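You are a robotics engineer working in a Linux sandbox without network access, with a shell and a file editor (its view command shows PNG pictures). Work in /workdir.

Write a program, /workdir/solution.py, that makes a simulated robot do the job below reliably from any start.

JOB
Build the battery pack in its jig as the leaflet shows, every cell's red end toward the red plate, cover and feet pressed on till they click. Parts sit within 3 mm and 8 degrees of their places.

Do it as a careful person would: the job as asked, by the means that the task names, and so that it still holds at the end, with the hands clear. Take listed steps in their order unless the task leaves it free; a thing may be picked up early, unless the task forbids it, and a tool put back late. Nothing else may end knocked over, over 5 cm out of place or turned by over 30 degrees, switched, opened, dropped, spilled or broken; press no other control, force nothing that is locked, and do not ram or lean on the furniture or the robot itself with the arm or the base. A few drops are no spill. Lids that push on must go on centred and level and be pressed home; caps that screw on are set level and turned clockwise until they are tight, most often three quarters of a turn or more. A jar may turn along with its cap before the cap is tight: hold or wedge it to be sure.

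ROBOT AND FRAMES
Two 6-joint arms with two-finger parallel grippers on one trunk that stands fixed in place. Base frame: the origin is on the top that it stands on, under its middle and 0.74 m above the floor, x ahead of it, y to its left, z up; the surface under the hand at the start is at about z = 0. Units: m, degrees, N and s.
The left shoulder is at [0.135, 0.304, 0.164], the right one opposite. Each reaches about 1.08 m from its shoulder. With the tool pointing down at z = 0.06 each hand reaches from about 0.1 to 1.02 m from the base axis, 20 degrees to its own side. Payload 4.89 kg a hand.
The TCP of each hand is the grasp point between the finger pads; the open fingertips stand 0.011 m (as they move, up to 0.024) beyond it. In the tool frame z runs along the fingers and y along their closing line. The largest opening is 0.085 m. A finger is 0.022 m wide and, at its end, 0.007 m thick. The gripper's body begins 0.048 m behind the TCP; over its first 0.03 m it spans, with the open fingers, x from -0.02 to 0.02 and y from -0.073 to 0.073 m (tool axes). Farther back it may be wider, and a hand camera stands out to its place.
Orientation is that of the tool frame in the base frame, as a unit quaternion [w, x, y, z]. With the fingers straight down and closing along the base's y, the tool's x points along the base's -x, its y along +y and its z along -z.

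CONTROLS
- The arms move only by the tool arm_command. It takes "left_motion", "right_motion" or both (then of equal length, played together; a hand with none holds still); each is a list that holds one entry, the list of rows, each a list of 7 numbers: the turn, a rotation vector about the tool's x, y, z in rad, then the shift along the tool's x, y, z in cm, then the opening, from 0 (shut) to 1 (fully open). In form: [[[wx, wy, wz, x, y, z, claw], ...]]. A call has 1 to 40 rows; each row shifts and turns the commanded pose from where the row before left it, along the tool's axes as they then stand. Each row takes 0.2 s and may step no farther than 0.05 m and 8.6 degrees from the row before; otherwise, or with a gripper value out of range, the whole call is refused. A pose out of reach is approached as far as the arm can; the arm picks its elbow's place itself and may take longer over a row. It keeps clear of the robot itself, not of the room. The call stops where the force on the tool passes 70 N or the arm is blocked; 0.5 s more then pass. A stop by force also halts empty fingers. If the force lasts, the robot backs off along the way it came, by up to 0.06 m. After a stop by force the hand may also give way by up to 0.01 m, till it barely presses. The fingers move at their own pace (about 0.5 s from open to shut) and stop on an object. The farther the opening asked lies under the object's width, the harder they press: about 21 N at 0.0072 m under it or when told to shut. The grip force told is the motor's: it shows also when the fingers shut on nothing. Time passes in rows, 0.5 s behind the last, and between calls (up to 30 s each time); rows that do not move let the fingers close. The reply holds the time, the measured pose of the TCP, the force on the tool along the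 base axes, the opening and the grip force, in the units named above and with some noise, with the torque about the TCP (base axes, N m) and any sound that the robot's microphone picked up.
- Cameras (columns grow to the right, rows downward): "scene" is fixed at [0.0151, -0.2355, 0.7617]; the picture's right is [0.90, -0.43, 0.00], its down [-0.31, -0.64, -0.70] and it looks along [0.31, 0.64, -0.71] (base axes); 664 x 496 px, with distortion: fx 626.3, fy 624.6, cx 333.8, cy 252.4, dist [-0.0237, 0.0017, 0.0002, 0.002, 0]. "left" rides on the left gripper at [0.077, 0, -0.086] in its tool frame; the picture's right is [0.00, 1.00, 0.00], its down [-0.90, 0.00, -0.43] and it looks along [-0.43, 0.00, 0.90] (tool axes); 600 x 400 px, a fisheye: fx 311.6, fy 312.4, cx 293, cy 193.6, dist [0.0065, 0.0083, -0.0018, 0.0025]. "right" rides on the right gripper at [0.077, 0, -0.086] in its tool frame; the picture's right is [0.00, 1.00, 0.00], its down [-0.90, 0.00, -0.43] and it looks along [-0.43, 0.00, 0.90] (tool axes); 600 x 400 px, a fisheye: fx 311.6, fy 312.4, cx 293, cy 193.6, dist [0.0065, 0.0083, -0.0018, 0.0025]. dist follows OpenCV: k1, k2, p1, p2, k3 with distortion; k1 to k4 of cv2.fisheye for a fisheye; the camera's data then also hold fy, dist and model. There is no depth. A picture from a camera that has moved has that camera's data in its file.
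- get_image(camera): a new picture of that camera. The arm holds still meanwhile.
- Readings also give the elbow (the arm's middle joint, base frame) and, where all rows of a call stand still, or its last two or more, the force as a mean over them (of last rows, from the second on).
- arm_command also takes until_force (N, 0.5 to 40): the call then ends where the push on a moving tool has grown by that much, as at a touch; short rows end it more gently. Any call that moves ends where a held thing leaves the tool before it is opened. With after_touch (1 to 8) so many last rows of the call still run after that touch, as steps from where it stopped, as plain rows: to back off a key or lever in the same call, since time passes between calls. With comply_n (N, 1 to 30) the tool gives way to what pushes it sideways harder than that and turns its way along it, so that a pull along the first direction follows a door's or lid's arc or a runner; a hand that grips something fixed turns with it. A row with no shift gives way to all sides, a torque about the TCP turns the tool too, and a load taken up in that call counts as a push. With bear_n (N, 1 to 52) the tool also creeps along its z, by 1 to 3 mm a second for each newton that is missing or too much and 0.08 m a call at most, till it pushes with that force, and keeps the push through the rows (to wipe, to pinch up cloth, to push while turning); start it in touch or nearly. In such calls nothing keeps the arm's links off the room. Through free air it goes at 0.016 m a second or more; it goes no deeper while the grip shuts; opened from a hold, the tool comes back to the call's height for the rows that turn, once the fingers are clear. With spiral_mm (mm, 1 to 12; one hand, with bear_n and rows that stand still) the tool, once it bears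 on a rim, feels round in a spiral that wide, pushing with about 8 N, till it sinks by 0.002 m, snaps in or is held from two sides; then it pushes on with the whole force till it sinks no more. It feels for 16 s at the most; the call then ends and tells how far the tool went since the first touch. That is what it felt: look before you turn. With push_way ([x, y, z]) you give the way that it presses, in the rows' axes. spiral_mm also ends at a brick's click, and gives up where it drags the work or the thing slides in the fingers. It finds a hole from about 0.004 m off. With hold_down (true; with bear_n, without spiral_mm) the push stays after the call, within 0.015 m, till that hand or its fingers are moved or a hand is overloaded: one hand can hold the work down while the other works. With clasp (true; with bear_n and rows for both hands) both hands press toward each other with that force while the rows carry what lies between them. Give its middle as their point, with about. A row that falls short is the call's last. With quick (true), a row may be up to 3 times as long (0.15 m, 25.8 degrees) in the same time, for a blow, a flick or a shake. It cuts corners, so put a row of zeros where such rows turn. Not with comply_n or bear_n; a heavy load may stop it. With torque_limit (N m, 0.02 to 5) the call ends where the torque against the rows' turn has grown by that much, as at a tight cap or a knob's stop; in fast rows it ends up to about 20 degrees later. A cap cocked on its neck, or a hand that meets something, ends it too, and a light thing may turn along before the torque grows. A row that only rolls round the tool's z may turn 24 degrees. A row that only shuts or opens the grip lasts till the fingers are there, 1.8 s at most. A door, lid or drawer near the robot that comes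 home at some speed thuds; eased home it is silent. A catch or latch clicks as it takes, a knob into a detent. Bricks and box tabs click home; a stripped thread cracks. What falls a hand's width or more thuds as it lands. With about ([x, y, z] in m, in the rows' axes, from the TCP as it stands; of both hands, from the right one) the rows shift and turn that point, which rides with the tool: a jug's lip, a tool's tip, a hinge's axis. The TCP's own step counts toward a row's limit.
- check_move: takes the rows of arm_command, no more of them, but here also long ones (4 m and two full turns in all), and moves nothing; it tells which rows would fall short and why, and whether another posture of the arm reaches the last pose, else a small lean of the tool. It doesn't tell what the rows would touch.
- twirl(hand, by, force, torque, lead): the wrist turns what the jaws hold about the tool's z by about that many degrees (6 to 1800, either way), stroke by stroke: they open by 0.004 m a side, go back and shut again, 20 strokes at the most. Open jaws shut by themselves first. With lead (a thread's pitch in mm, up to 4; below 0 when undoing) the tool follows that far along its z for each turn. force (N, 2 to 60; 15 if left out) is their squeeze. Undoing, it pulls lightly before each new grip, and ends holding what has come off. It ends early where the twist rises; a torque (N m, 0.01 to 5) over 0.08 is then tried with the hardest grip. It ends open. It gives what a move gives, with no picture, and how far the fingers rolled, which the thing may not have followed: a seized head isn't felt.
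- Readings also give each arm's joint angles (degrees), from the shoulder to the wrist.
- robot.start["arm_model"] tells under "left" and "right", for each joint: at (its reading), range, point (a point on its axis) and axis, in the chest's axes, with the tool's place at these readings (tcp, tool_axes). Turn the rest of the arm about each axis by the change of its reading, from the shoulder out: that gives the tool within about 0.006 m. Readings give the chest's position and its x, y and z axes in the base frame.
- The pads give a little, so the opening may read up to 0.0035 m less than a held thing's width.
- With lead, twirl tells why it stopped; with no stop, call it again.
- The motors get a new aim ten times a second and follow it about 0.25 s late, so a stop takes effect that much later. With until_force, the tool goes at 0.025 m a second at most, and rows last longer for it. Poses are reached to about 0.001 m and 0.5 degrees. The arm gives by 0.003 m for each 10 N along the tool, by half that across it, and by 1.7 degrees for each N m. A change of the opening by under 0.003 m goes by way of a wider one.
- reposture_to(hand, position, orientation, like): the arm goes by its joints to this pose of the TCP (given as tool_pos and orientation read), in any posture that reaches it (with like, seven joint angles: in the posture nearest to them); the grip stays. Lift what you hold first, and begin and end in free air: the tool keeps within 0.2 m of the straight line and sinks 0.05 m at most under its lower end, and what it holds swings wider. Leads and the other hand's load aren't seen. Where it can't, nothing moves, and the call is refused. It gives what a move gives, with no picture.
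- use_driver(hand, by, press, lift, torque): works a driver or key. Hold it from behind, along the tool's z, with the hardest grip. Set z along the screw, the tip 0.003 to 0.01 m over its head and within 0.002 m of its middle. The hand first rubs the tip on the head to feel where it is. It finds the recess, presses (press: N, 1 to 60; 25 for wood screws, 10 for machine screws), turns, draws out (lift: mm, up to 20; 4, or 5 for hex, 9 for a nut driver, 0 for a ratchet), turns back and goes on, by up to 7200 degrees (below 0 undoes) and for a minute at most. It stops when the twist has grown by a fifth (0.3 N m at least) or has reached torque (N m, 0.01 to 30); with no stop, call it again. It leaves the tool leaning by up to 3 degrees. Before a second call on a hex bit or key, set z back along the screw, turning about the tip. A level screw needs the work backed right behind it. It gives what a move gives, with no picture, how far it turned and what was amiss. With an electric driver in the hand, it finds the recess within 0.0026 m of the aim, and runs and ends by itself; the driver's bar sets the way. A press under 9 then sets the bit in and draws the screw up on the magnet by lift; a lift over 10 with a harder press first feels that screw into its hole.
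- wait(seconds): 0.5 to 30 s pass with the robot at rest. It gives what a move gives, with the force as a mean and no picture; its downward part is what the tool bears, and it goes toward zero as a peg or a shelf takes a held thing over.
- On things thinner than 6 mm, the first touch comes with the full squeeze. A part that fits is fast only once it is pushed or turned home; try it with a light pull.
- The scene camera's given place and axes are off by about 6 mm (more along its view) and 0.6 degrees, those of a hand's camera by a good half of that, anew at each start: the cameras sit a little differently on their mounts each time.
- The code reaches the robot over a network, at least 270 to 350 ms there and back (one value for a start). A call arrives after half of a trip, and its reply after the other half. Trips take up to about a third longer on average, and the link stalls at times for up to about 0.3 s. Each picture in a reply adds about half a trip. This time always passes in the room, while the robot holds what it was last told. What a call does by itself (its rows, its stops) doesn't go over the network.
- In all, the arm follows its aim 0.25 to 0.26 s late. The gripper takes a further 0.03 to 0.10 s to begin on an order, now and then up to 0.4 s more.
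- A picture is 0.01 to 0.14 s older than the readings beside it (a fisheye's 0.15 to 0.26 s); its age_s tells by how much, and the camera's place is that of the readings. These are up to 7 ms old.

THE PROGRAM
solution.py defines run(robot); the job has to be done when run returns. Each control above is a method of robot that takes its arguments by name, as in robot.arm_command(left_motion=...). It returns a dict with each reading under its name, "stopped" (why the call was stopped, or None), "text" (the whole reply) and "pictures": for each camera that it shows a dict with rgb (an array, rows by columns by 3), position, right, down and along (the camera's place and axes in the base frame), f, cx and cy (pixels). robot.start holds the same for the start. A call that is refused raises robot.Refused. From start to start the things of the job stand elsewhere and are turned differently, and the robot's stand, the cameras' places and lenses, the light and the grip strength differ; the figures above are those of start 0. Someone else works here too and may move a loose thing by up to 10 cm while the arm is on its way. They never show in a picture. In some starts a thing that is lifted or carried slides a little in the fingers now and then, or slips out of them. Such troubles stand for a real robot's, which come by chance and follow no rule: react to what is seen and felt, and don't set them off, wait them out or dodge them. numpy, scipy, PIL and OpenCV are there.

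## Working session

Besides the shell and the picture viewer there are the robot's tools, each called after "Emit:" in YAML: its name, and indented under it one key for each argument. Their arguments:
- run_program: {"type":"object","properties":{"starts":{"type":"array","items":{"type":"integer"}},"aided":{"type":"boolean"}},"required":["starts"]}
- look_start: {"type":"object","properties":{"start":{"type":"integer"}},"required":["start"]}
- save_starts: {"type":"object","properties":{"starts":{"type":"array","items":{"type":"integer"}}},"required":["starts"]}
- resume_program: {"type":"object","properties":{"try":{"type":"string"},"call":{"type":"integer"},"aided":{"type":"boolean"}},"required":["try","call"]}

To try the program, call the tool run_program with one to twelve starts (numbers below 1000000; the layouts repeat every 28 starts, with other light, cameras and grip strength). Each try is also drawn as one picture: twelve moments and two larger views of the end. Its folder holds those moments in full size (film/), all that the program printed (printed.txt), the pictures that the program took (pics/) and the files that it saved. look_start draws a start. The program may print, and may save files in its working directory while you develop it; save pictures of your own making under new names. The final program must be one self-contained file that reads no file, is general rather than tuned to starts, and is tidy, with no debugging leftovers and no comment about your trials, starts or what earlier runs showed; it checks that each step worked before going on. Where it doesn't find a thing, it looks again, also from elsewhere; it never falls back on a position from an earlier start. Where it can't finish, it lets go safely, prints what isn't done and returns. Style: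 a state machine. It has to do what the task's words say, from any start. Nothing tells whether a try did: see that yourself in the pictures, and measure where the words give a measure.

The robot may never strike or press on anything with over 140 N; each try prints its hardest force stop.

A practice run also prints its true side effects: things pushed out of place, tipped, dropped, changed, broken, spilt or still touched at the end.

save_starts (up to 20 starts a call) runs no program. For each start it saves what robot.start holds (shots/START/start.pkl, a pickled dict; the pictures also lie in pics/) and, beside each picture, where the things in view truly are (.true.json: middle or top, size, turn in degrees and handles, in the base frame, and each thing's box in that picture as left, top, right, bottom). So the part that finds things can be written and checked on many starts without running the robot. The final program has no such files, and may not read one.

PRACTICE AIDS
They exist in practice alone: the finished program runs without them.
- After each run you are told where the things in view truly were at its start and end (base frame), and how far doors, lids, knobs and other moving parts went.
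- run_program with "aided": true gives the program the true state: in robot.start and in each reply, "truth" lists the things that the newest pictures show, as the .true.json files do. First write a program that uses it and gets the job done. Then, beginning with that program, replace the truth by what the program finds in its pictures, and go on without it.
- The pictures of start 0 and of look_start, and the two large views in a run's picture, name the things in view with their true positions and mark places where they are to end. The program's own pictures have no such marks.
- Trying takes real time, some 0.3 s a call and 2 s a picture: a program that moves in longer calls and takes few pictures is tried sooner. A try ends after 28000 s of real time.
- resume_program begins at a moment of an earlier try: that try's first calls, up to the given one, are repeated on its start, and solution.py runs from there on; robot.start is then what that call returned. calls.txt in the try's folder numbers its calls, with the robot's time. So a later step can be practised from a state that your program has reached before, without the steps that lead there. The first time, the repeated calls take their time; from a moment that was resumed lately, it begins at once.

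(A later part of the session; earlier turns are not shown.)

```bash
cd /workdir && cat src/c_vision.py
```

```text
# ---------------------------------------------------------------- pictures

# Log ratios of red and of blue to green, relative to the bench.
HUES = {'red': (1.05, -0.08), 'orange': (0.6, -0.6), 'yellow': (0.23, -1.04), 'green': (-0.35, -0.32),
        'teal': (-0.71, -0.11), 'blue': (-0.27, 0.55)}
# The mix of red, green and blue that steps up by about one at the edge of each colour.
MIXES = {'red': (1.6, -1.6, 0), 'yellow': (0.6, 0.6, -1.2), 'green': (-4, 8, -4), 'teal': (-2, 2, 0),
         'blue': (-1.3, -1, 2.3), 'white': (0.7, 0.7, 0.7), 'black': (-0.6, -0.6, -0.6)}


class Camera:
    """What is learnt about a camera: its colour of the bench, how it sits on its mount, and the
    correction (stand) that makes the readings of its arm agree with those of the other."""

    def __init__(self, data):
        self.grey = np.median(data['rgb'].reshape(-1, 3), 0).astype(np.float32) + 4
        self.mount, self.stand = np.eye(4), np.eye(4)


class Picture:
    """A fisheye picture with its camera's pose; blind is what stands in the way."""

    def __init__(self, data, camera, blind):
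        self.data, self.camera, self.blind = data, camera, blind
        self.rgb = data['rgb'].astype(np.float32) + 4
        u, _, vt = np.linalg.svd(np.column_stack([data['right'], data['down'], data['along']]))
        self.given = shift(data['position'])
        self.given[:3, :3] = u @ vt

    @property
    def pose(self):
        return self.camera.stand @ self.given @ self.camera.mount

    @property
    def eye(self):
        return self.pose[:3, 3]

    def pixel_size(self, point):
        return norm(point - self.eye) / self.data['f']

    def pixels(self, points):
        local, lens = carry(inverse(self.pose), points), self.data
        radius = norm(local[..., :2]) + 1e-12
        angle = np.arctan2(radius, local[..., 2])
        scale = angle * np.polyval([*lens['dist'][::-1], 1], angle ** 2) / radius
        return local[..., :2] * scale[..., None] * (lens['f'], lens['fy']) + (lens['cx'], lens['cy'])

    def frames(self, points):
        size = np.array(self.rgb.shape[1::-1])
        pixels = self.pixels(points)
        return ((pixels > 3) & (pixels < size - 4)).all(-1) & (norm(pixels - size / 2) < 0.56 * size[0])

    def shows(self, points):
        return self.frames(points) & ~self.blind.grown(1.5 * MM).hide(self.eye, points)

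    def colours(self, points):
        """The colours at a table (rows by columns) of points."""
        pixels = self.pixels(points).astype(np.float32)
        rgb = cv2.remap(self.rgb, pixels, None, cv2.INTER_CUBIC, borderMode=cv2.BORDER_REPLICATE)
        return rgb.clip(1) / self.camera.grey

    def worth(self, points):
        """How much the picture tells about each of a table of points: more from near, nothing where hidden."""
        few = points[::6, ::6]
        worth = self.shows(few) * (0.2 / norm(few - self.eye)) ** 4
        return cv2.resize(cv2.erode(np.float32(worth), None), points.shape[1::-1])


def likeness(rgb, colour):
    """From 0 to 1, how much the colours look like the named one."""
    light = rgb.mean(-1)
    ratios = np.log(rgb[..., ::2] / rgb[..., 1:2])
    if colour in HUES:
        hue = np.array(HUES[colour])
        strength = ratios @ hue / dot(hue, hue)
        astray = np.arccos(np.clip(unit(ratios) @ unit(hue), -1, 1))
        return np.clip(strength / 0.8, 0, 1) * np.clip(2 - astray / 0.3, 0, 1) * (light > 0.15)
    plain = np.clip(2 - norm(ratios) / 0.22, 0, 1)
    return plain * np.clip((light - 1.0) / 0.45 if colour == 'white' else (0.8 - light) / 0.4, 0, 1)


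def bareness(rgb):
    """From 0 to 1, how much the colours look like the bare bench."""
    light, ratios = rgb.mean(-1), np.log(rgb[..., ::2] / rgb[..., 1:2])
    return np.clip(2 - norm(ratios) / 0.05, 0, 1) * (0.6 < light) * (light < 1.3)


def mosaic(pictures, points, measure):
    """A measure of the colours at a table of points, averaged over the pictures, and their summed worth."""
    total, worths = 0, 1e-6
    for picture in pictures:
        worth = picture.worth(points)
        total, worths = total + worth * measure(picture.colours(points)), worths + worth
    return np.float32(total / worths), worths


def sheet(frame, x_span, y_span, height, step):
    """A table of points on a level plane of the frame."""
    x, y = np.meshgrid(np.arange(*x_span, step), np.arange(*y_span, step), indexing='ij')
    return carry(frame, np.stack([x, y, np.full_like(x, height)], -1))


class Patch:
    """A piece of a part that has one colour: a box, an upright disc or a sleeve round the part's y.
    A window is the opposite: an opening in that colour, on whichever broad face is in sight."""

    def __init__(self, colour, span, shape='box'):
        self.colour, self.shape, self.box = colour, shape, Boxes.spanning(span)
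        self.centre, self.half = self.box.poses[0, :3, 3], self.box.halves[0]
        self.mix = np.array(MIXES[colour]) * (-1 if shape == 'window' else 1)

    def likeness(self, rgb):
        return 1 - likeness(rgb, self.colour) if self.shape == 'window' else likeness(rgb, self.colour)

    def border(self, eye):
        """The corners, in order, of the patch as seen from a point of the part's frame."""
        sight = unit(eye - self.centre)
        if self.shape == 'sleeve':
            angles = np.arctan2(sight[2], sight[0]) + np.linspace(-1.5, 1.5, 13)
            ring = [(np.cos(a), end, np.sin(a)) for end in (-1, 1) for a in angles[::end]]
            return self.centre + ring * self.half
        shape = Boxes.SIGNS
        if self.shape == 'window':
            shape = shape[4:] if sight[0] > 0 else shape[:4]
        if self.shape == 'disc':
            shape = np.array([(np.cos(a), np.sin(a), end) for end in (-1, 1) for a in np.arange(0, 6.2, 0.196)])
        rays = self.centre + shape * self.half - eye
        flat = rays @ np.linalg.svd(sight[None])[2][1:].T / (rays @ sight)[:, None]
        return eye + rays[cv2.convexHull(np.float32(flat * 1000), returnPoints=False)[:, 0]]

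    def outline(self, pose, eye):
        """Points along the border, and the outward direction at each."""
        ring = carry(pose, self.border(carry(inverse(pose), eye)))
        points, outward = [], []
        for a, b in zip(ring, np.roll(ring, -1, 0)):
            normal = np.cross(a - eye, b - eye)
            steps = int(np.clip(round(norm(normal) / norm(a - eye) / (1.2 * MM)), 1, 24))
            points += [a + (b - a) * (i + 1) / (steps + 1) for i in range(steps)]
            outward += [unit(normal) * np.sign(normal @ (a - ring.mean(0)))] * steps
        return np.array(points), np.array(outward)


def edge_profiles(kind, pose, picture, offsets, blind):
    """For each outline point of the part: how it moves with the pose, how strong an edge lies at each
    offset across the outline (none where it is out of sight), and whether it is in sight."""
    blur = 0.7 * picture.pixel_size(pose[:3, 3]) / (offsets[1] - offsets[0])
    patches = kind.figure(pose, picture.eye)
    for patch in patches:
        points, outward = patch.outline(pose, picture.eye)
        for other in patches:
            if other is not patch and (other.colour, other.shape) == (patch.colour, patch.shape):
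                free = ~other.box.at(pose).hide(picture.eye, 2 * (points + outward * MM) - picture.eye)
                points, outward = points[free], outward[free]
        if not len(points):
            continue
        seen = picture.shows(points - outward * MM) & picture.shows(points + outward * MM)
        if blind is not None:
            seen &= ~blind.hide(picture.eye, points - outward * 0.5 * MM)
        profile = picture.colours(points[:, None] + outward[:, None] * offsets[:, None]) @ patch.mix
        drop = -gaussian_filter1d(profile, blur, order=1, mode='nearest') * blur * 4.5
        strengths = np.clip(drop / np.maximum(drop.max(1, keepdims=True), 0.45), 0, 1) * seen[:, None]
        yield np.hstack([outward, np.cross(points - pose[:3, 3], outward)]), strengths, seen


@dataclass
class Match:
    """A fitted pose, the share of the outline that is in sight, and the share of that which was found."""
    pose: np.ndarray
    seen: float
    found: float


def fit(kind, start, pictures, spread, blind=None):
    """Moves the part's model onto the edges in the pictures.

    The columns of spread are the ways that the part may be off, one standard deviation each.
    """
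    pose, total = start, np.zeros(spread.shape[1])
    pixel = min(picture.pixel_size(pose[:3, 3]) for picture in pictures)
    slack = 2 * np.hypot(norm(spread[:3]).max(), norm(spread[3:]).max() * kind.half.max())
    random = np.random.default_rng(0)
    for coarse in (True, False, False):
        reach = 4 * pixel + coarse * min(slack, 0.015)
        offsets = np.arange(-reach, reach, pixel / 4)
        profiles = [profile for picture in pictures for profile in edge_profiles(kind, pose, picture, offsets, blind)]
        motions, strengths, seen = map(np.concatenate, zip(*profiles))
        if seen.sum() < 10:
            return Match(start, 0, 0)
        motions, strengths, step = motions[seen] @ spread, strengths[seen], 0 * total
        if coarse:
            scatter = np.eye(len(step))
            for blur in (10, 7, 5, 4, 3, 2):
                trials = random.multivariate_normal(step, scatter, 500)
                blurred = gaussian_filter1d(strengths, blur) * (1 + blur / 4)
                worth = strength_at(blurred, offsets, trials @ motions.T).mean(-1) - 0.003 * dot(trials, trials)
                best = trials[np.argsort(-worth)[:40]]
                step, scatter = best[:10].mean(0), np.cov(best.T) + 1e-3 * np.eye(len(step))
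        for _ in range(6):
            expected = motions @ step
            near = strengths * np.exp(-((offsets - expected[:, None]) / (2.5 * pixel)) ** 2)
            peaks = np.clip(near - 0.7 * near.max(1, keepdims=True), 0, None) * strengths + 1e-9
            edges = peaks @ offsets / peaks.sum(1)
            weights = near.max(1) ** 2 / (1 + ((edges - expected) / pixel) ** 2) / pixel ** 2
            step = np.linalg.solve(motions.T * weights @ motions + np.eye(len(step)),
                                   motions.T * weights @ edges - total)
        total = total + step
        pose = nudge(start, spread @ total)
    return Match(pose, seen.mean(), strength_at(strengths, offsets, motions @ step).mean())


def tint(kind, pose, picture):
    """From 0 to 1, how well the part's first two patches have their colours, just inside their borders."""
    shares = []
    for patch in kind.figure(pose, picture.eye)[:2]:
        points, outward = patch.outline(pose, picture.eye)
        inset = min(0.8 * patch.half[patch.half > 0].min(), 3 * MM)
        points = points - outward * inset
        if inset > MM:
            shares += list(patch.likeness(picture.colours(points[None]))[0, picture.shows(points)])
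    return np.mean(shares) if shares else 0.0


def strength_at(strengths, offsets, where):
    index = np.rint((where - offsets[0]) / (offsets[1] - offsets[0])).astype(int)
    return strengths[np.arange(len(strengths)), index.clip(0, len(offsets) - 1)]


def looseness(frame, millimetres, degrees):
    """The spread of a pose along and about the axes of a frame."""
    spread = np.kron(np.eye(2), frame[:3, :3]) * np.r_[np.array(millimetres) * MM, np.radians(degrees)]
    return spread[:, norm(spread.T) > 0]
```

```bash
cd /workdir && cat src/d_parts.py
```

```text
# ---------------------------------------------------------------- the kit
# The jig's frame lies on the bench under the middle of the shell: x toward the channel at the back,
# y toward the black plate. A part's frame lies in its middle, with y along it and z up.

UPRIGHT, ON_SIDE = turn(Y, (0,)), turn(Y, (90, -90))
ALONG, ACROSS = (0, 180), (90, 270)
LEANS = tuple(range(-40, 41, 5))
STEEP_LEANS = tuple(range(-50, 51, 10))


@dataclass(eq=False)
class Pinch:
    """A family of grasps. The fingers close along the part's y turned by an azimuth and lean about that line.

    They come from above or, for a part that has fallen flat, from a side. They reach down by depth and open
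    by gap on either hand; offsets shift them along their width, and corner shifts them as they lean.
    """
    azimuths: tuple
    width: float
    depth: float
    leans: tuple = LEANS
    gap: float = 5
    offsets: tuple = (0,)
    corner: float = 0
    cost: float = 0
    flat: bool = False

    @property
    def opening(self):
        return (self.width + 2 * self.gap) * MM

    def grips(self, half):
        """The tool's poses in the part's frame, and a cost for each."""
        azimuth, lean, offset = np.array(list(product(self.azimuths, self.leans, self.offsets)), float).T
        sides, top, rise = (ON_SIDE, half[0], 11 - self.corner) if self.flat else (UPRIGHT, half[2], 4)
        height = top - (self.depth - rise * abs(np.sin(np.radians(lean)))) * MM
        aside = -self.corner * MM * np.clip(lean / 20, -1, 1)
        tips = shift(height[:, None] * Z + offset[:, None] * MM * turn(Z, azimuth % 180)[:, :3, 0])
        tips = tips @ turn(Z, azimuth) @ turn(Y, lean) @ shift(aside[:, None] * X)
        tools = np.concatenate(sides[:, None] @ tips @ DOWN @ shift(-fingertip(self.width * MM) * Z))
        return tools, np.tile(self.cost + (lean / 20) ** 2 + abs(offset) / 10, len(sides))


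@dataclass(eq=False)
class Kind:
    """A sort of part. It shows patches from above and flank from its side, and is spotted by the first of them.

    It stands so high over the bench as delivered, and may be let go from so high over its seat (drop).
    slack is the error that its seat forgives, in millimetres along and degrees about its axes.
    Where its outline is the same upside down, its colour changes only at the telltale points.
    """
    name: str
    size: tuple
    patches: list
    pinches: list
    symmetries: np.ndarray
    stands: float
    drop: float
    slack: tuple
    flank: list = ()
    telltale: list = ()
    knobs: tuple = ()
    snaps: bool = False
    least_score: float = 0.5

    def __post_init__(self):
        self.half = np.array(self.size) * MM / 2
        self.box = Boxes.spanning(np.outer(self.size, (-0.5, 0.5)).ravel(), *self.knobs)
        self.swing = np.clip(200 / self.size[1], 1.2, 4)
        self.sliding = looseness(np.eye(4), (1.5, 1.5, 0), (0, 0, self.swing))
        self.rests = np.concatenate([UPRIGHT, ON_SIDE[:0 if not self.flank else 1 if len(self.symmetries) > 1 else 2]])

    def figure(self, pose, eye):
        sight = abs(carry(inverse(pose), eye))
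        return self.flank if self.flank and sight[0] > 1.2 * sight[2] else self.patches

    def underside(self, pose):
        """The height of the part's lowest corner."""
        return self.box.at(pose).corners()[..., 2].min(-1)


def plate(colour):
    frame = [(-1.95, 1.95, -20, 20, 3, 8.3), (-1.95, 1.95, -20, -17.3, -7, 8.3), (-1.95, 1.95, 17.3, 20, -7, 8.3)]
    return Kind(f'{colour} plate', (5.3, 40, 18.5), [Patch(colour, span) for span in frame],
                [Pinch(ACROSS, 5.3, 9, gap=6, offsets=(0, -5, 5)), Pinch(ALONG, 40, 8, gap=3.5, cost=4),
                 Pinch(ALONG, 40, 5, STEEP_LEANS, 4, flat=True),
                 Pinch(ACROSS, 18.5, 5, STEEP_LEANS, 3.5, (0, -8, 8, -14, 14), cost=2, flat=True)],
                turn(Z, ALONG), stands=4, drop=8, slack=(0.5, 0.5, 1, 1, 1, 0.7),
                flank=[Patch(colour, (-1.9, 1.9, -17.3, 17.3, -5.3, 2), 'window'),
                       Patch(colour, (-1.6, 1.6, -20, 20, -9.1, 9))])


PLATES = {colour: plate(colour) for colour in ('black', 'red', 'yellow', 'blue')}
FUSE = Kind('fuse', (4.2, 24, 17.6), [Patch('white', (-2.05, 2.05, -12.05, 12.05, 8.5, 8.5))],
            [Pinch(ACROSS, 4.2, 8.5, gap=6), Pinch(ACROSS, 4.2, 6, gap=6, cost=3),
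             Pinch(ALONG, 24, 4, STEEP_LEANS, 4, (0, -11, 11), flat=True),
             Pinch(ACROSS, 17.6, 4, STEEP_LEANS, 3.5, (0, -8, 8), cost=2, flat=True)],
            turn(Z, ALONG), stands=4, drop=9, slack=(0.5, 0.6, 1, 1, 1, 1), least_score=0.6,
            flank=[Patch('white', (-1.8, 1.8, -12, 12, -8.7, 8.7))],
            telltale=list(product((-2, 2), (-10.5, -9, -8, 8, 9, 10.5), (-7, -5.5, -4, -2.5))))
BOARD = Kind('board', (4, 130, 16.5),
             [Patch('white', (-2.15, 2.15, 19.7, 49.6, 14, 14)), Patch('green', (-0.6, 0.6, -65, 65, -4, 8.25))],
             [Pinch(ACROSS, 4, 8.5, gap=6, offsets=(-16, -22)),
              Pinch(ACROSS, 16.5, 4, LEANS[::2], 4, (6, -4, -20, -48), flat=True)],
             UPRIGHT, stands=4, drop=9, slack=(0.5, 0.5, 1, 0.6, 1, 0.3), knobs=((-2.2, 2.2, 19.7, 49.6, 8, 15),),
             flank=[Patch('white', (-2, 2, 19.7, 49.6, 8.3, 14.2)), Patch('green', (-0.6, 0.6, -65, 65, -8.2, 8.2))])
CELL = Kind('cell', (18.4, 65, 18.4),
            [Patch('teal', (-8.9, 8.9, -22.1, 32.6, -8.9, 8.9), 'sleeve'),
             Patch('red', (-8.9, 8.9, -31.4, -22.1, -8.9, 8.9), 'sleeve')],
            [Pinch(ALONG, 65, 7, LEANS[2:-2], corner=4),
             *(Pinch(ACROSS, 18.4, depth, LEANS[2:-2], 3, (0, -10, 10, -20, 20), cost=20 - depth) for depth in (12, 7))],
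            turn(Y, range(-30, 31, 10)), stands=4, drop=12, slack=(0.8, 0.25, 1, 1, 2, 0.7))
COVER = Kind('cover', (59, 236, 13.6),
             [Patch('white', (-23.3, 11, -75.3, 55, 6.2, 6.2)), Patch('black', (18.35, 24.35, 53.8, 85.8, 6.2, 6.2)),
              Patch('white', (15.25, 27.45, 50.65, 88.95, 6.2, 6.2))],
             [Pinch(ACROSS, 59, 10, LEANS[3:-3], 6, (0, -15, 15, -30, 30))],
             UPRIGHT, stands=0, drop=0, slack=(0.5, 0.5, 1, 0.5, 1, 0.25), snaps=True)
FOOT = Kind('foot', (13, 13, 11), [Patch('black', (-6.35, 6.35, -6.35, 6.35, -5.5, 3.6), 'disc')],
            [Pinch(tuple(range(0, 360, 20)), 13, 6.5, LEANS[::2], corner=7),
             Pinch(ALONG, 13, 12.5, STEEP_LEANS, 4, corner=5, flat=True)],
            turn(Z, range(0, 360, 40)), stands=0, drop=1, slack=(0.5, 0.5, 1, 2, 2, 5), snaps=True,
            flank=[Patch('black', (-6.3, 6.3, -6.3, 6.3, -5.2, 5.2), 'disc')],
            telltale=list(product((0,), (-5.9, -5.4, 5.4, 5.9), (4.4, 4.9))))

FLOOR, LEDGE, LIP = 8.5, 16.3, 21
ROWS, BAYS = (7.3, -14.3), (72.8, 0, -72.8)
MARKS = [(np.array([row, bay + along, FLOOR]) * MM, along < 0) for row in ROWS for bay in BAYS for along in (-25.4, 25.4)]
JIG_PLATE = Boxes.spanning((-41, 41, -133, 133, 0, 9))
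SHELL = JIG_PLATE + Boxes.spanning((-36, 36, -125, 125, 0, 12), (-29.5, 29.5, -118, 118, 0, LEDGE),
                                   (-26.3, -24, -115, 115, 0, LIP), (24, 26.3, -115, 115, 0, LIP),
                                   (-26.3, 26.3, -115, -112.5, 0, LIP), (-26.3, 26.3, 112.5, 115, 0, LIP),
                                   (-4.5, -2.5, -106, 106, 0, 17.5), (17, 18.7, -113, 113, 0, 18.5))
# Round the jig: the bench's top, the stretch of it that is searched, and the wall with the leaflet.
TOP = Boxes.spanning((-900, 900, -900, 900, -100, -1))
BENCH = (-0.2, 0.35), (-0.24, 0.328)
ROOM = (Boxes.spanning((-900, 900, 331, 600, -100, 1500))
        + Boxes.spanning((0, 100, -900, 272, 0, 283)).at(shift([0.286, 0, 0]) @ turn(Y, 19.3)))


@dataclass(eq=False)
class Part:
    kind: Kind
    pose: np.ndarray
    fallen: bool = False

    @property
    def box(self):
        return self.kind.box.at(self.pose)

    def apart(self, other):
        return norm(self.pose[:3, 3] - other.pose[:3, 3])


@dataclass(eq=False)
class Seat:
    """Where a part belongs, in the jig's frame; rim is the height at which it begins to be guided."""
    name: str
    kind: Kind
    pose: np.ndarray
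    rim: float
    part: Part = None
    pressed: bool = False


def seats():
    """The places in the leaflet's order."""
    def seat(name, kind, x, y, rim, yaw=0, floor=FLOOR):
        return Seat(name, kind, shift([x * MM, y * MM, floor * MM + kind.half[2]]) @ turn(Z, yaw), rim * MM)

    slots = {'black': 109.2, 'red': -109.2, 'yellow': -36.4, 'blue': 36.4}
    places = [seat(f'{colour} plate', PLATES[colour], -3.5, y, LIP, yaw=90) for colour, y in slots.items()]
    places += [seat('board', BOARD, 21.3, 34.45, LIP), seat('fuse', FUSE, 21.3, -68.65, LIP)]
    places += [seat(f'{name} cell {i + 1}', CELL, row, bay, 27)
               for name, row in zip(('back', 'front'), ROWS) for i, bay in enumerate(BAYS)]
    places += [seat('cover', COVER, 0, 0, 32, floor=LEDGE)]
    top = LEDGE + COVER.size[2]
    return places + [seat(f'foot {i + 1}', FOOT, -7.65, y, top + 3, floor=top) for i, y in enumerate((98, -98))]


# ---------------------------------------------------------------- finding things


def spot_jig(picture):
    """The jig's rough pose in a wide picture, and how well the picture agrees."""
    step, reach = 2 * MM, 0.14
    x, y = abs(sheet(np.eye(4), (-reach, reach + 1e-6), (-reach, reach + 1e-6), 0, step)[..., :2] / MM).transpose(2, 0, 1)
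    shell = (x < 30) & (y < 118)
    brackets = (x < 36) & (y < 125) & (x > 14) & (y > 102) & ~shell
    plate = (x < 41) & (y < 133) & ~shell & ~brackets
    points = sheet(np.eye(4), (-0.1, 0.8), (-0.5, 1.0), 0.012, step)
    rgb, shown = picture.colours(points), picture.frames(points)
    orange, black = (np.float32(likeness(rgb, colour) * shown) for colour in ('orange', 'black'))
    best = (0.0, np.eye(4))
    for yaw in range(-90, 90, 2):
        spin = cv2.getRotationMatrix2D(((len(x) - 1) / 2,) * 2, yaw, 1)
        corners, body = (cv2.warpAffine(np.float32(mask), spin, x.shape)
                         for mask in (brackets / brackets.sum(), shell / shell.sum() - plate / plate.sum()))
        score = np.sqrt(cv2.filter2D(orange, -1, corners).clip(0) * cv2.filter2D(black, -1, body).clip(0))
        place = points[np.unravel_index(score.argmax(), score.shape)] * (1, 1, 0)
        best = max(best, (float(score.max()), shift(place) @ turn(Z, yaw)), key=lambda found: found[0])
    return best[1], best[0]


def find_marks(picture, jig, reach):
    """The plus and minus marks on the shell's floor: (mark, pixel) for each that is clearly seen."""
    step, found = 0.2 * MM, []
    x, y = abs(np.mgrid[-30:31, -30:31] * step)
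    minus = (x < MM) & (y < 4.5 * MM)
    for mark, is_plus in MARKS:
        centre = carry(jig, mark)
        slant = carry(inverse(jig), picture.eye) - mark
        behind_rib = slant[1] * (1 if is_plus else -1) < -0.5 * slant[2]
        if behind_rib or not picture.shows(carry(jig, mark + Boxes.SIGNS * (5 * MM, 5 * MM, 0))).all():
            continue
        extent = (30 + round(reach / step)) * step
        points = sheet(jig @ shift(mark), (-extent, extent + 1e-6), (-extent, extent + 1e-6), 0, step)
        paint = np.float32(picture.colours(points) @ ((1, -0.5, -0.5) if is_plus else (0, 0.5, 0.5)))
        shape = cv2.GaussianBlur(np.float32(minus | minus.T if is_plus else minus), (0, 0),
                                 0.7 * picture.pixel_size(centre) / step)
        match = cv2.matchTemplate(paint, shape, cv2.TM_CCOEFF_NORMED)
        i, j = np.unravel_index(match.argmax(), match.shape)
        if match[i, j] > 0.8 and 0 < min(i, j) and max(i, j) < len(match) - 1:
            fine = [(a - c) / (2 * (a - 2 * b + c)) for a, b, c in (match[i - 1:i + 2, j], match[i, j - 1:j + 2])]
            found.append((mark, picture.pixels(points[i + 30, j + 30] + jig[:3, :2] @ fine * step)))
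    return found


def adjust(jig, pictures, reach, cameras=()):
    """Fits the jig's pose, and the mounts of the given cameras, to the marks in the pictures.

    Returns the pose, the number of marks found and their median miss in pixels.
    """
    sightings = [(picture, *map(np.array, zip(*marks))) for picture in pictures
                 if (marks := find_marks(picture, jig, reach))]
    if not sightings:
        return jig, 0, np.inf
    mounts = [camera.mount for camera in cameras]
    scale = np.r_[[reach] * 2, 0.02, np.tile([4 * MM] * 3 + [0.008] * 3, len(cameras))]

    def placed(guess):
        guess = guess * scale
        for camera, mount, step in zip(cameras, mounts, guess[3:].reshape(-1, 6)):
            camera.mount = mount @ twist(step)
        return nudge(jig, [guess[0], guess[1], 0, 0, 0, guess[2]])

    def misses(guess):
        pose = placed(guess)
        return np.concatenate([(picture.pixels(carry(pose, marks)) - pixels).ravel()
                               for picture, marks, pixels in sightings] + [0.2 * guess])

    best = least_squares(misses, 0 * scale, loss='soft_l1', f_scale=0.3).x
    errors = misses(best)[:-len(best)]
    return placed(best), len(errors) // 2, float(np.median(abs(errors)))


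def spot(kind, rest, supports, pictures, jig, taken, most):
    """Rough poses, the likeliest first, of a part that lies as rest on a support of one of the heights.

    Places within the boxes that are taken are passed over.
    """
    key = kind.figure(rest, Z)[0]
    half = (abs(rest[:3, :3]) @ key.half)[:2]
    step = np.clip(half.min() / 2, MM, 2.5 * MM)
    reach = int(norm(half) / step) + 4
    around = np.mgrid[-reach:reach + 1, -reach:reach + 1].transpose(1, 2, 0) * step
    yaws, stencils = np.arange(0, 180, 2 * kind.swing), []
    for spin in turn(Z, yaws):
        beyond = (abs(around @ spin[:2, :2]) - half).max(-1) / step
        inside, ring = np.clip(0.5 - beyond, 0, 1), np.clip(1.5 - abs(beyond - 1.5), 0, 1)
        stencils.append(np.float32(inside / inside.sum() - ring / ring.sum()))
    found = []
    for support in supports:
        height = support * MM - kind.underside(rest) + carry(rest, key.centre)[2]
        points = sheet(jig, *BENCH, height, step)
        shares, worth = mosaic(pictures, points, key.likeness)
        scores = np.array([cv2.filter2D(shares, -1, stencil) for stencil in stencils])
        best = scores.max(0) * (cv2.blur(np.float32(worth > 0.05), stencils[0].shape) > 0.85)
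        for i, j in np.argwhere((best == cv2.dilate(best, np.ones((7, 7)))) & (best > 0.15)):
            if taken.distance(points[i, j]) > -MM:
                found.append((best[i, j], points[i, j], yaws[scores[:, i, j].argmax()]))
    places = []
    for _, point, yaw in sorted(found, key=lambda peak: -peak[0]):
        if len(places) < most and all(norm((point - other)[:2]) > 7 * MM for other, _ in places):
            places.append((point, yaw))
    level = shift(-jig[:3, 3]) @ jig
    return [shift(point) @ level @ turn(Z, yaw + about) @ rest @ shift(-key.centre)
            for point, yaw in places for about in (ALONG if half.max() > 1.5 * half.min() else (0, 45, 90, 135))]


def right_way_up(kind, pose, pictures):
    """The pose of a part on its side, or that pose end for end, whichever its telltale points speak for."""
    def change(way):
        points = carry(way, np.array([*kind.telltale, (0, 0, 0)]) * MM)
        lights = np.log([picture.colours(points[None])[0].mean(-1) for picture in pictures])
        return abs(lights - np.median(lights, 1, keepdims=True)).mean()

    return max(pose, pose @ turn(X, 180), key=change)
```

```bash
cd /workdir && cat src/e_planner.py src/f_bench.py
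```

```text
# ---------------------------------------------------------------- planning

CLEAR_HEIGHT = 0.045
HOVER = 0.04
LONGEST_DROP = 8
BOUNDS = Boxes.spanning((-900, -450, -1500, 1500, -100, 1500), (-900, 1500, -1500, -750, -100, 1500))
TRUNK = Boxes.spanning((-300, 80, -220, 220, -100, 130))


def crowding(room):
    """The cost of having little room left."""
    return np.where(room > -0.003, (np.clip(0.025 - room, 0, None) / 0.01) ** 2, np.inf)


def cheapest(costs, most):
    """The indices of so many of the lowest finite costs."""
    order = np.argsort(costs, None)[:most]
    return zip(*np.unravel_index(order[np.isfinite(costs.ravel()[order])], costs.shape))


@dataclass
class Hold:
    """How an arm holds a part: grip is the tool's pose in the part's frame. It is let go by drop over target."""
    arm: Arm
    pinch: Pinch
    grip: np.ndarray
    cost: float
    target: np.ndarray = None
    drop: float = 0

    def hand(self):
        """The room that the hand takes, in the part's frame, as it comes, shuts, opens and goes."""
        opened = hand_boxes(self.pinch.opening)
        return (opened + opened.at(shift(-0.015 * Z)) + hand_boxes(self.pinch.width * MM)).at(self.grip)


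class Planner:
    """Keeps the arms clear of each other, of themselves, of the wall and of the leaflet."""

    def __init__(self, arms):
        self.arms, self.mishaps = arms, {arm: [] for arm in arms}
        leftmost = max(np.max(arm.linkage.links(arm.joints, WIDEST), (0, 1))[1] for arm in arms)
        self.room = BOUNDS + Boxes.spanning((-900, 900, leftmost / MM + 80, 1500, -100, 1500),
                                            (520, 900, -900, 900, -100, 270))

    def furnish(self, jig):
        self.room = BOUNDS + ROOM.at(jig)

    def other(self, arm):
        return self.arms[1 - self.arms.index(arm)]

    def margin(self, arm, joints, opening, their_joints=None, hands_meet=False):
        """The least room left anywhere, in metres. The other arm is parked unless its joints are given."""
        linkage, guards, other = arm.linkage, Linkage.GUARDS, self.other(arm)
        spare = linkage.travel_left(joints)
        valid = spare > 0
        a, b = linkage.links(joints[valid], opening)
        i, j = Linkage.OWN_PAIRS
        own = capsule_gaps((a[:, i], b[:, i], guards[i]), (a[:, j], b[:, j], guards[j])).min(-1)
        theirs = np.broadcast_to(PARKED[other.side] if their_joints is None else their_joints, joints.shape)
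        between = capsule_gaps((a[:, :, None], b[:, :, None], guards[:, None]),
                               (*other.linkage.links(theirs[valid][:, None], other.opening), guards))
        between[:, Linkage.HAND:, Linkage.HAND:] += hands_meet
        points = a[:, :, None] + (b - a)[:, :, None] * np.linspace(0, 1, 4)[:, None]
        room = (self.room.distance(points).min(-1) - Linkage.RADII).min(-1) - 0.004
        trunk = (TRUNK.distance(points).min(-1) - Linkage.RADII)[:, Linkage.FOREARM:].min(-1)
        bench = (points[..., 2].min(-1) - Linkage.RADII)[:, Linkage.SHOULDER:Linkage.FINGERS].min(-1) - 0.03
        spare[valid] = np.min([spare[valid], own, between.min((-1, -2)), room, trunk, bench], 0)
        return np.nan_to_num(spare, nan=-1)

    def awkwardness(self, arm, stages, opening, steepest=56):
        """The cost of each tool pose of stages[0], which is reached by way of the other stages."""
        tools = stages[0]
        slant = np.degrees(np.arccos(np.clip(-tools[..., 2, 2], -1, 1)))
        costs, fine = np.full(slant.shape, np.inf), slant < steepest
        room = self.margin(arm, arm.linkage.joints(np.stack(stages)[:, fine]), opening).min(0)
        costs[fine] = (slant[fine] / 30) ** 2 + crowding(room)
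        for mishap in self.mishaps[arm]:
            apart = np.hypot(norm((tools - mishap)[..., :3, 3]) / 0.015, norm(norm((tools - mishap)[..., :3, :3])) / 0.6)
            costs += np.where(apart < 0.3, np.inf, 6 * np.exp(-apart ** 2))
        return costs

    # -- ways through the air

    def routes(self, arm, goal):
        """Free ways to the goal joints, the shortest first, each as tool poses a row apart."""
        start, other = arm.linkage.joints(arm.aim), self.other(arm)
        start = arm.joints if np.isnan(start).any() else start
        opening = max(arm.opening, arm.width)
        body = hand_boxes(opening)
        corners = (body if arm.load is None else body + arm.load).corners()
        solid = self.room if other.load is None else self.room + other.load.at(other.pose)

        def rooms(joints):
            tools = arm.linkage.tool(joints)
            points = corners @ np.swapaxes(tools[:, :3, :3], 1, 2) + tools[:, None, :3, 3]
            return np.stack([self.margin(arm, joints, opening, other.joints),
                             points[..., 2].min(-1) - CLEAR_HEIGHT + 0.014, solid.distance(points).min(-1)], -1)

        ends = np.array([start, goal])
        allowed = rooms(ends) - 0.003

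        def free(a, b):
            joints = np.linspace(a, b, int(abs(b - a).max() / 3) + 3)
            away = abs(joints[:, None] - ends).max(-1)[..., None] * 0.0003
            return (rooms(joints) >= np.minimum((allowed + away).min(1), 0.012)).all()

        for stops in self.detours(arm, start, goal):
            stops = [start, *stops, goal]
            if all(free(a, b) for a, b in zip(stops, stops[1:])):
                yield [pose for a, b in zip(stops, stops[1:]) for pose in self.steps(arm, a, b)]

    def detours(self, arm, start, goal):
        """Lists of joint poses to pass on the way, the shortest first."""
        yield []
        linkage, random = arm.linkage, np.random.default_rng(0)
        ends = linkage.tool(np.array([start, goal]))
        for height in (0.03, 0.08, 0.15):
            above = linkage.joints(raised(ends, height))
            if not np.isnan(above).any():
                yield list(above)
        blend = random.uniform(0, 1, (600, 2, 6))
        stops = start + (goal - start) * np.sort(blend, 1)
        stops += random.normal(size=blend.shape) * (12, 12, 18, 15, 12, 10) * random.uniform(0.2, 2, (600, 1, 1))
        stops[::2, 1] = stops[::2, 0]
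        stops = stops[(self.margin(arm, stops, WIDEST, self.other(arm).joints) > 0.012).all(-1)]
        length = norm(stops[:, 0] - start) + norm(stops[:, 1] - stops[:, 0]) + norm(goal - stops[:, 1])
        yield from stops[np.argsort(length)[:120]]

    @staticmethod
    def steps(arm, start, goal):
        for rows in count(1):
            poses = arm.linkage.tool(np.linspace(start, goal, rows + 1))
            moves = untwist(inverse(poses[:-1]) @ poses[1:])
            if norm(moves[:, :3]).max() < 0.04 and norm(moves[:, 3:]).max() < np.radians(7.5):
                return list(poses[1:])

    # -- poses to look and to press from

    def viewpoints(self, arm, target, distance, unlike):
        """Tool poses that put the target before the camera, from other sides than the pictures in unlike."""
        yaw, pitch, roll = np.array(list(product(range(0, 360, 15), (-25, -12, 0, 12, 25), (-25, -12, 0, 12, 25)))).T
        poses = shift(target) @ turn(Z, yaw) @ turn(Y, -pitch) @ turn(X, roll) @ DOWN
        sight = np.array([-np.sin(0.3), 0, np.cos(0.3)])
        poses = poses @ shift(-sight * distance - CAMERA)
        joints, sights = arm.linkage.joints(poses), poses[:, :3, :3] @ sight
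        fine = self.margin(arm, joints, WIDEST) > 0.015
        fine &= hand_boxes(WIDEST).at(poses).corners()[..., 2].min(-1) > CLEAR_HEIGHT
        costs = np.degrees(np.arccos(-sights[:, 2])) / 10 + abs(joints - arm.joints).max(-1) / 60
        for picture in unlike:
            costs += 4 * (poses[:, :3, 1] @ picture.pose[:3, 0] > 0.4)
            costs += 3 * np.exp(-(norm(sights - unit(target - picture.eye)) / 0.3) ** 2)
        return [poses[index] for index in cheapest(np.where(fine, costs, np.inf), 4)]

    def touches(self, arm, point, things):
        """Tool poses that rest the shut fingertips on the point, the handiest first."""
        yaw, lean = np.array(list(product(range(0, 360, 15), range(-40, 41, 10)))).T
        poses = shift(point) @ turn(Z, yaw) @ turn(Y, lean) @ shift(-0.011 * np.sign(lean)[:, None] * X)
        poses = poses @ DOWN @ shift(-fingertip(0) * Z)
        costs = self.awkwardness(arm, [poses, raised(poses, 0.025)], 0) + (lean / 17) ** 2
        costs += abs(arm.linkage.joints(poses) - arm.joints).max(-1) / 60
        fine = hand_boxes(0).at(raised(poses, 2 * MM)).gap(things) > 0
        return [poses[index] for index in cheapest(np.where(fine, costs, np.inf), 4)]

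    # -- ways to hold a part

    def picks(self, arm, pinch, part, things):
        """The pinch's grips, and what it costs to take the part up with each."""
        grips, costs = pinch.grips(part.kind.half)
        tools = part.pose @ grips
        lifted = raised(tools, max(CLEAR_HEIGHT - part.kind.underside(part.pose), 0.02))
        costs = costs + self.awkwardness(arm, [tools, tools @ shift(-HOVER * Z), lifted], pinch.opening)
        grips, costs, tools = (values[np.isfinite(costs)] for values in (grips, costs, tools))
        fine = hand_boxes(pinch.opening).at(tools).gap(things) > MM
        return grips[fine], costs[fine]

    def placings(self, arm, pinch, grips, costs, part, targets, things, most_drop):
        """Holds, with these grips, that put the part on one of the targets and touch no things."""
        tools = targets[:, None] @ grips
        lifted = raised(tools, CLEAR_HEIGHT - part.kind.underside(targets)[:, None])
        costs = costs + self.awkwardness(arm, [tools, lifted], pinch.opening)
        costs += np.nan_to_num(abs(arm.linkage.joints(tools) - arm.linkage.joints(part.pose @ grips)).max(-1)) / 300
        hand = hand_boxes((pinch.width + 4) * MM) + hand_boxes(pinch.width * MM)
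        drops = np.arange(0, most_drop + 0.1, 0.5) * MM
        for t, g in cheapest(costs, 40):
            fits = hand.at(raised(tools[t, g], drops)).gap(things) > 0.7 * MM
            if fits.any():
                drop = drops[fits.argmax()]
                yield Hold(arm, pinch, grips[g], costs[t, g] + drop / (4 * MM), targets[t], drop)

    def carries(self, part, targets, things, most_drop):
        """The holds with which one arm takes the part to one of the targets, best first."""
        holds = [hold for arm, pinch in product(self.arms, part.kind.pinches) for hold in
                 self.placings(arm, pinch, *self.picks(arm, pinch, part, things), part, targets, things, most_drop)]
        return sorted(holds, key=lambda hold: hold.cost)

    def relay(self, part, targets, things):
        """Two holds, if there are any: one takes the part up and hands it to the other, which puts it on a target."""
        kind, pairs = part.kind, []
        for giver, taker in (self.arms, self.arms[::-1]):
            gives = [Hold(giver, pinch, grip, cost) for pinch in kind.pinches
                     for grip, cost in zip(*self.picks(giver, pinch, part, things))]
            takes = [hold for pinch in kind.pinches if not pinch.flat for hold in
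                     self.placings(taker, pinch, *pinch.grips(kind.half), part, targets, things, kind.drop)]
            pairs += product(*(sorted(holds, key=lambda hold: hold.cost)[:30] for holds in (gives, takes)))
        pairs.sort(key=lambda pair: pair[0].cost + pair[1].cost)
        for give, take in islice((pair for pair in pairs if pair[0].hand().gap(pair[1].hand()) > 1.5 * MM), 8):
            give.target = self.meeting(part, give, take)
            if give.target is not None:
                return [give, take]
        return []

    def meeting(self, part, give, take):
        """A pose of the part, low over the bench, at which both arms can hold it."""
        middle = Rotation.align_vectors(Z[None], -(give.grip + take.grip)[None, :3, 2])[0].as_rotvec()
        draws = np.random.default_rng(0).uniform((0.25, 0, 0.06, 0, -12, -12), (0.45, 0.35, 0.1, 360, 12, 12), (1000, 6))
        poses = shift(draws[:, :3]) @ turn(Z, draws[:, 3]) @ turn(X, draws[:, 4]) @ turn(Y, draws[:, 5])
        poses = poses @ twist(np.r_[0, 0, 0, middle])
        giving, taking, coming = (hold.arm.linkage.joints(poses @ hold.grip @ shift(-back * Z))
                                  for hold, back in ((give, 0), (take, 0), (take, 1.5 * HOVER)))
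        room = np.min([self.margin(give.arm, giving, give.pinch.opening, taking, hands_meet=True),
                       self.margin(take.arm, taking, take.pinch.opening, giving, hands_meet=True),
                       self.margin(take.arm, coming, take.pinch.opening, giving)], 0)
        costs = crowding(room - 0.01) + norm(draws[:, :3] - part.pose[:3, 3]) / 0.1 + draws[:, 2] / 0.03
        costs += self.awkwardness(give.arm, [poses @ give.grip], give.pinch.opening, 65)
        costs += self.awkwardness(take.arm, [poses @ take.grip], take.pinch.opening, 65)
        costs[part.kind.underside(poses) < CLEAR_HEIGHT] = np.inf
        return next((poses[index] for index in cheapest(costs, 1)), None)


# ---------------------------------------------------------------- what is on the bench

# The kinds that are hardest to mistake come first, so that their places are ruled out for the others.
KINDS = (CELL, COVER, PLATES['red'], PLATES['yellow'], PLATES['blue'], BOARD, FUSE, PLATES['black'], FOOT)
# The heights, in millimetres, at which a fallen part is looked for.
SUPPORTS = (0, 4, 8, 12, 16, 21, 26, 30)


def levelled(pose):
    """The pose turned, by as little as it takes, until one of its axes is upright."""
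    axis = max((*pose[:3, :3].T, *-pose[:3, :3].T), key=lambda axis: axis[2])
    return nudge(pose, np.r_[0, 0, 0, unit(np.cross(axis, Z)) * np.arccos(min(axis[2], 1))])


class Bench:
    """The jig, the loose parts and the seats, as far as they have been seen.

    upset holds the kinds of which one may have fallen; hints are places that need another look.
    """
    CELL_SIZE = 4 * MM

    def __init__(self):
        self.jig, self.bare = None, 0
        self.parts, self.hints, self.upset = [], [], set()
        self.seats = seats()

    def loose(self, kind):
        return [part for part in self.parts if part.kind is kind]

    def missing(self, kind):
        return max(sum(seat.kind is kind and seat.part is None for seat in self.seats) - len(self.loose(kind)), 0)

    def forget(self, part):
        self.parts = [other for other in self.parts if other is not part]
        self.upset.add(part.kind)

    def fill(self, seat, part):
        self.forget(part)
        seat.part = Part(seat.kind, self.jig @ seat.pose)
        self.upset = set(filter(self.missing, self.upset))

    def things(self, but=None, fixed=TOP + SHELL):
        """Boxes round everything that the fingers must not touch."""
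        parts = self.parts + [seat.part for seat in self.seats if seat.part]
        return sum((part.box for part in parts if part is not but), fixed.at(self.jig))

    def occupant(self, seat):
        """A loose part that has come to lie in or just over the seat."""
        for part in self.loose(seat.kind):
            for pose in self.jig @ seat.pose @ seat.kind.symmetries:
                off = difference(part.pose, pose)
                if norm(off[:2]) < 4 * MM and off[2] < 10 * MM and norm(off[3:]) < np.radians(22):
                    return part
        return None

    def clearings(self, part):
        """Poses in which the part would rest on the bare bench with room all round, upright or as it lay."""
        points = sheet(self.jig, *BENCH, 0, self.CELL_SIZE)
        room = cv2.distanceTransform(np.pad(np.uint8(self.bare > 0.5), 1), cv2.DIST_L2, 3)[1:-1, 1:-1] * self.CELL_SIZE
        room = np.minimum(room, self.things(part, ROOM + SHELL).distance(points))
        places = []
        for point in sorted(points[room > part.kind.half.max() + 0.018], key=lambda point: norm(point - part.pose[:3, 3])):
            if len(places) < 10 and all(norm(point - place) > 0.05 for place in places):
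                places.append(point)
        lying = shift(-part.pose[:3, 3]) @ levelled(part.pose)
        rests = [UPRIGHT[0]] + [lying] * int(lying[2, 2] < 0.5)
        return [np.array([shift(place - part.kind.underside(rest) * Z) @ turn(Z, yaw) @ rest
                          for place in places for yaw in range(0, 360, 30)]).reshape(-1, 4, 4) for rest in rests]

    def measure(self, part, pictures):
        """Fits the part to the pictures that show it best. From 0 to 1, how well they agree; None if too few do."""
        kind, blind = part.kind, self.things(but=part)
        key = kind.figure(part.pose, part.pose[:3, 3] + Z)[0].box.at(part.pose).corners()
        views = [picture for picture in pictures if picture.shows(key).mean() > 0.7]
        views = sorted(views, key=lambda picture: picture.pixel_size(part.pose[:3, 3]))[:4]
        if len(views) < 2:
            return None
        if part.fallen:
            levers = np.sqrt(dot(kind.half, kind.half) - kind.half ** 2)
            match = fit(kind, part.pose, views, looseness(part.pose, (2, 2, 2), np.degrees(3 * MM / levers)), blind)
            level = levelled(match.pose)
            support = min((0, kind.stands * MM), key=lambda height: abs(height - kind.underside(level)))
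            if abs(support - kind.underside(level)) < 2.5 * MM:
                lying = fit(kind, raised(level, support - kind.underside(level)), views, kind.sliding, blind)
                match = lying if lying.found > match.found - 0.06 else match
        else:
            match = fit(kind, part.pose, views, kind.sliding, blind)
        part.pose = match.pose
        if kind.telltale and abs(part.pose[2, 2]) < 0.5:
            part.pose = right_way_up(kind, part.pose, views)
        return match.found * np.median([tint(kind, part.pose, view) for view in views])

    def possible(self, part):
        """Whether the part would lie clear of the jig and of the known parts or, if it fell, at most rest on them."""
        if part.fallen:
            return part.box.gap(self.things(part, TOP + JIG_PLATE)) > -2.5 * MM
        return part.box.gap(self.things(part, SHELL)) > 2 * MM

    def candidates(self, kind, pictures):
        for rest, fallen in [(UPRIGHT[0], False)] + [(rest, True) for rest in kind.rests if kind in self.upset]:
            key = kind.figure(rest, Z)[0]
            like_shell = key.colour == 'black' and key.shape != 'window'
            taken = self.things(fixed=ROOM + (SHELL if like_shell else JIG_PLATE))
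            supports = SUPPORTS if fallen else [kind.stands]
            for pose in spot(kind, rest, supports, pictures, self.jig, taken, self.missing(kind) + 3):
                yield Part(kind, pose, fallen)

    def survey(self, pictures):
        """Forgets the loose parts that the pictures contradict, and adds the missing ones that they show."""
        self.hints = []
        share, worth = mosaic(pictures, sheet(self.jig, *BENCH, 0, self.CELL_SIZE), bareness)
        self.bare = np.where(worth > 0.05, share, self.bare)
        for part in list(self.parts):
            pose, score = part.pose, self.measure(part, pictures)
            part.pose = pose
            if score is not None and score < 0.3:
                self.forget(part)
        for kind in filter(self.missing, KINDS):
            scores = {part: self.measure(part, pictures) for part in self.candidates(kind, pictures)}
            for part in sorted(scores, key=lambda part: 0.05 * part.fallen - (scores[part] or 0)):
                if self.missing(kind) and self.possible(part):
                    if (scores[part] or 0) > kind.least_score:
                        self.parts.append(part)
                    elif scores[part] is None or scores[part] > 0.35:
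                        self.hints.append(part.pose[:3, 3])
```

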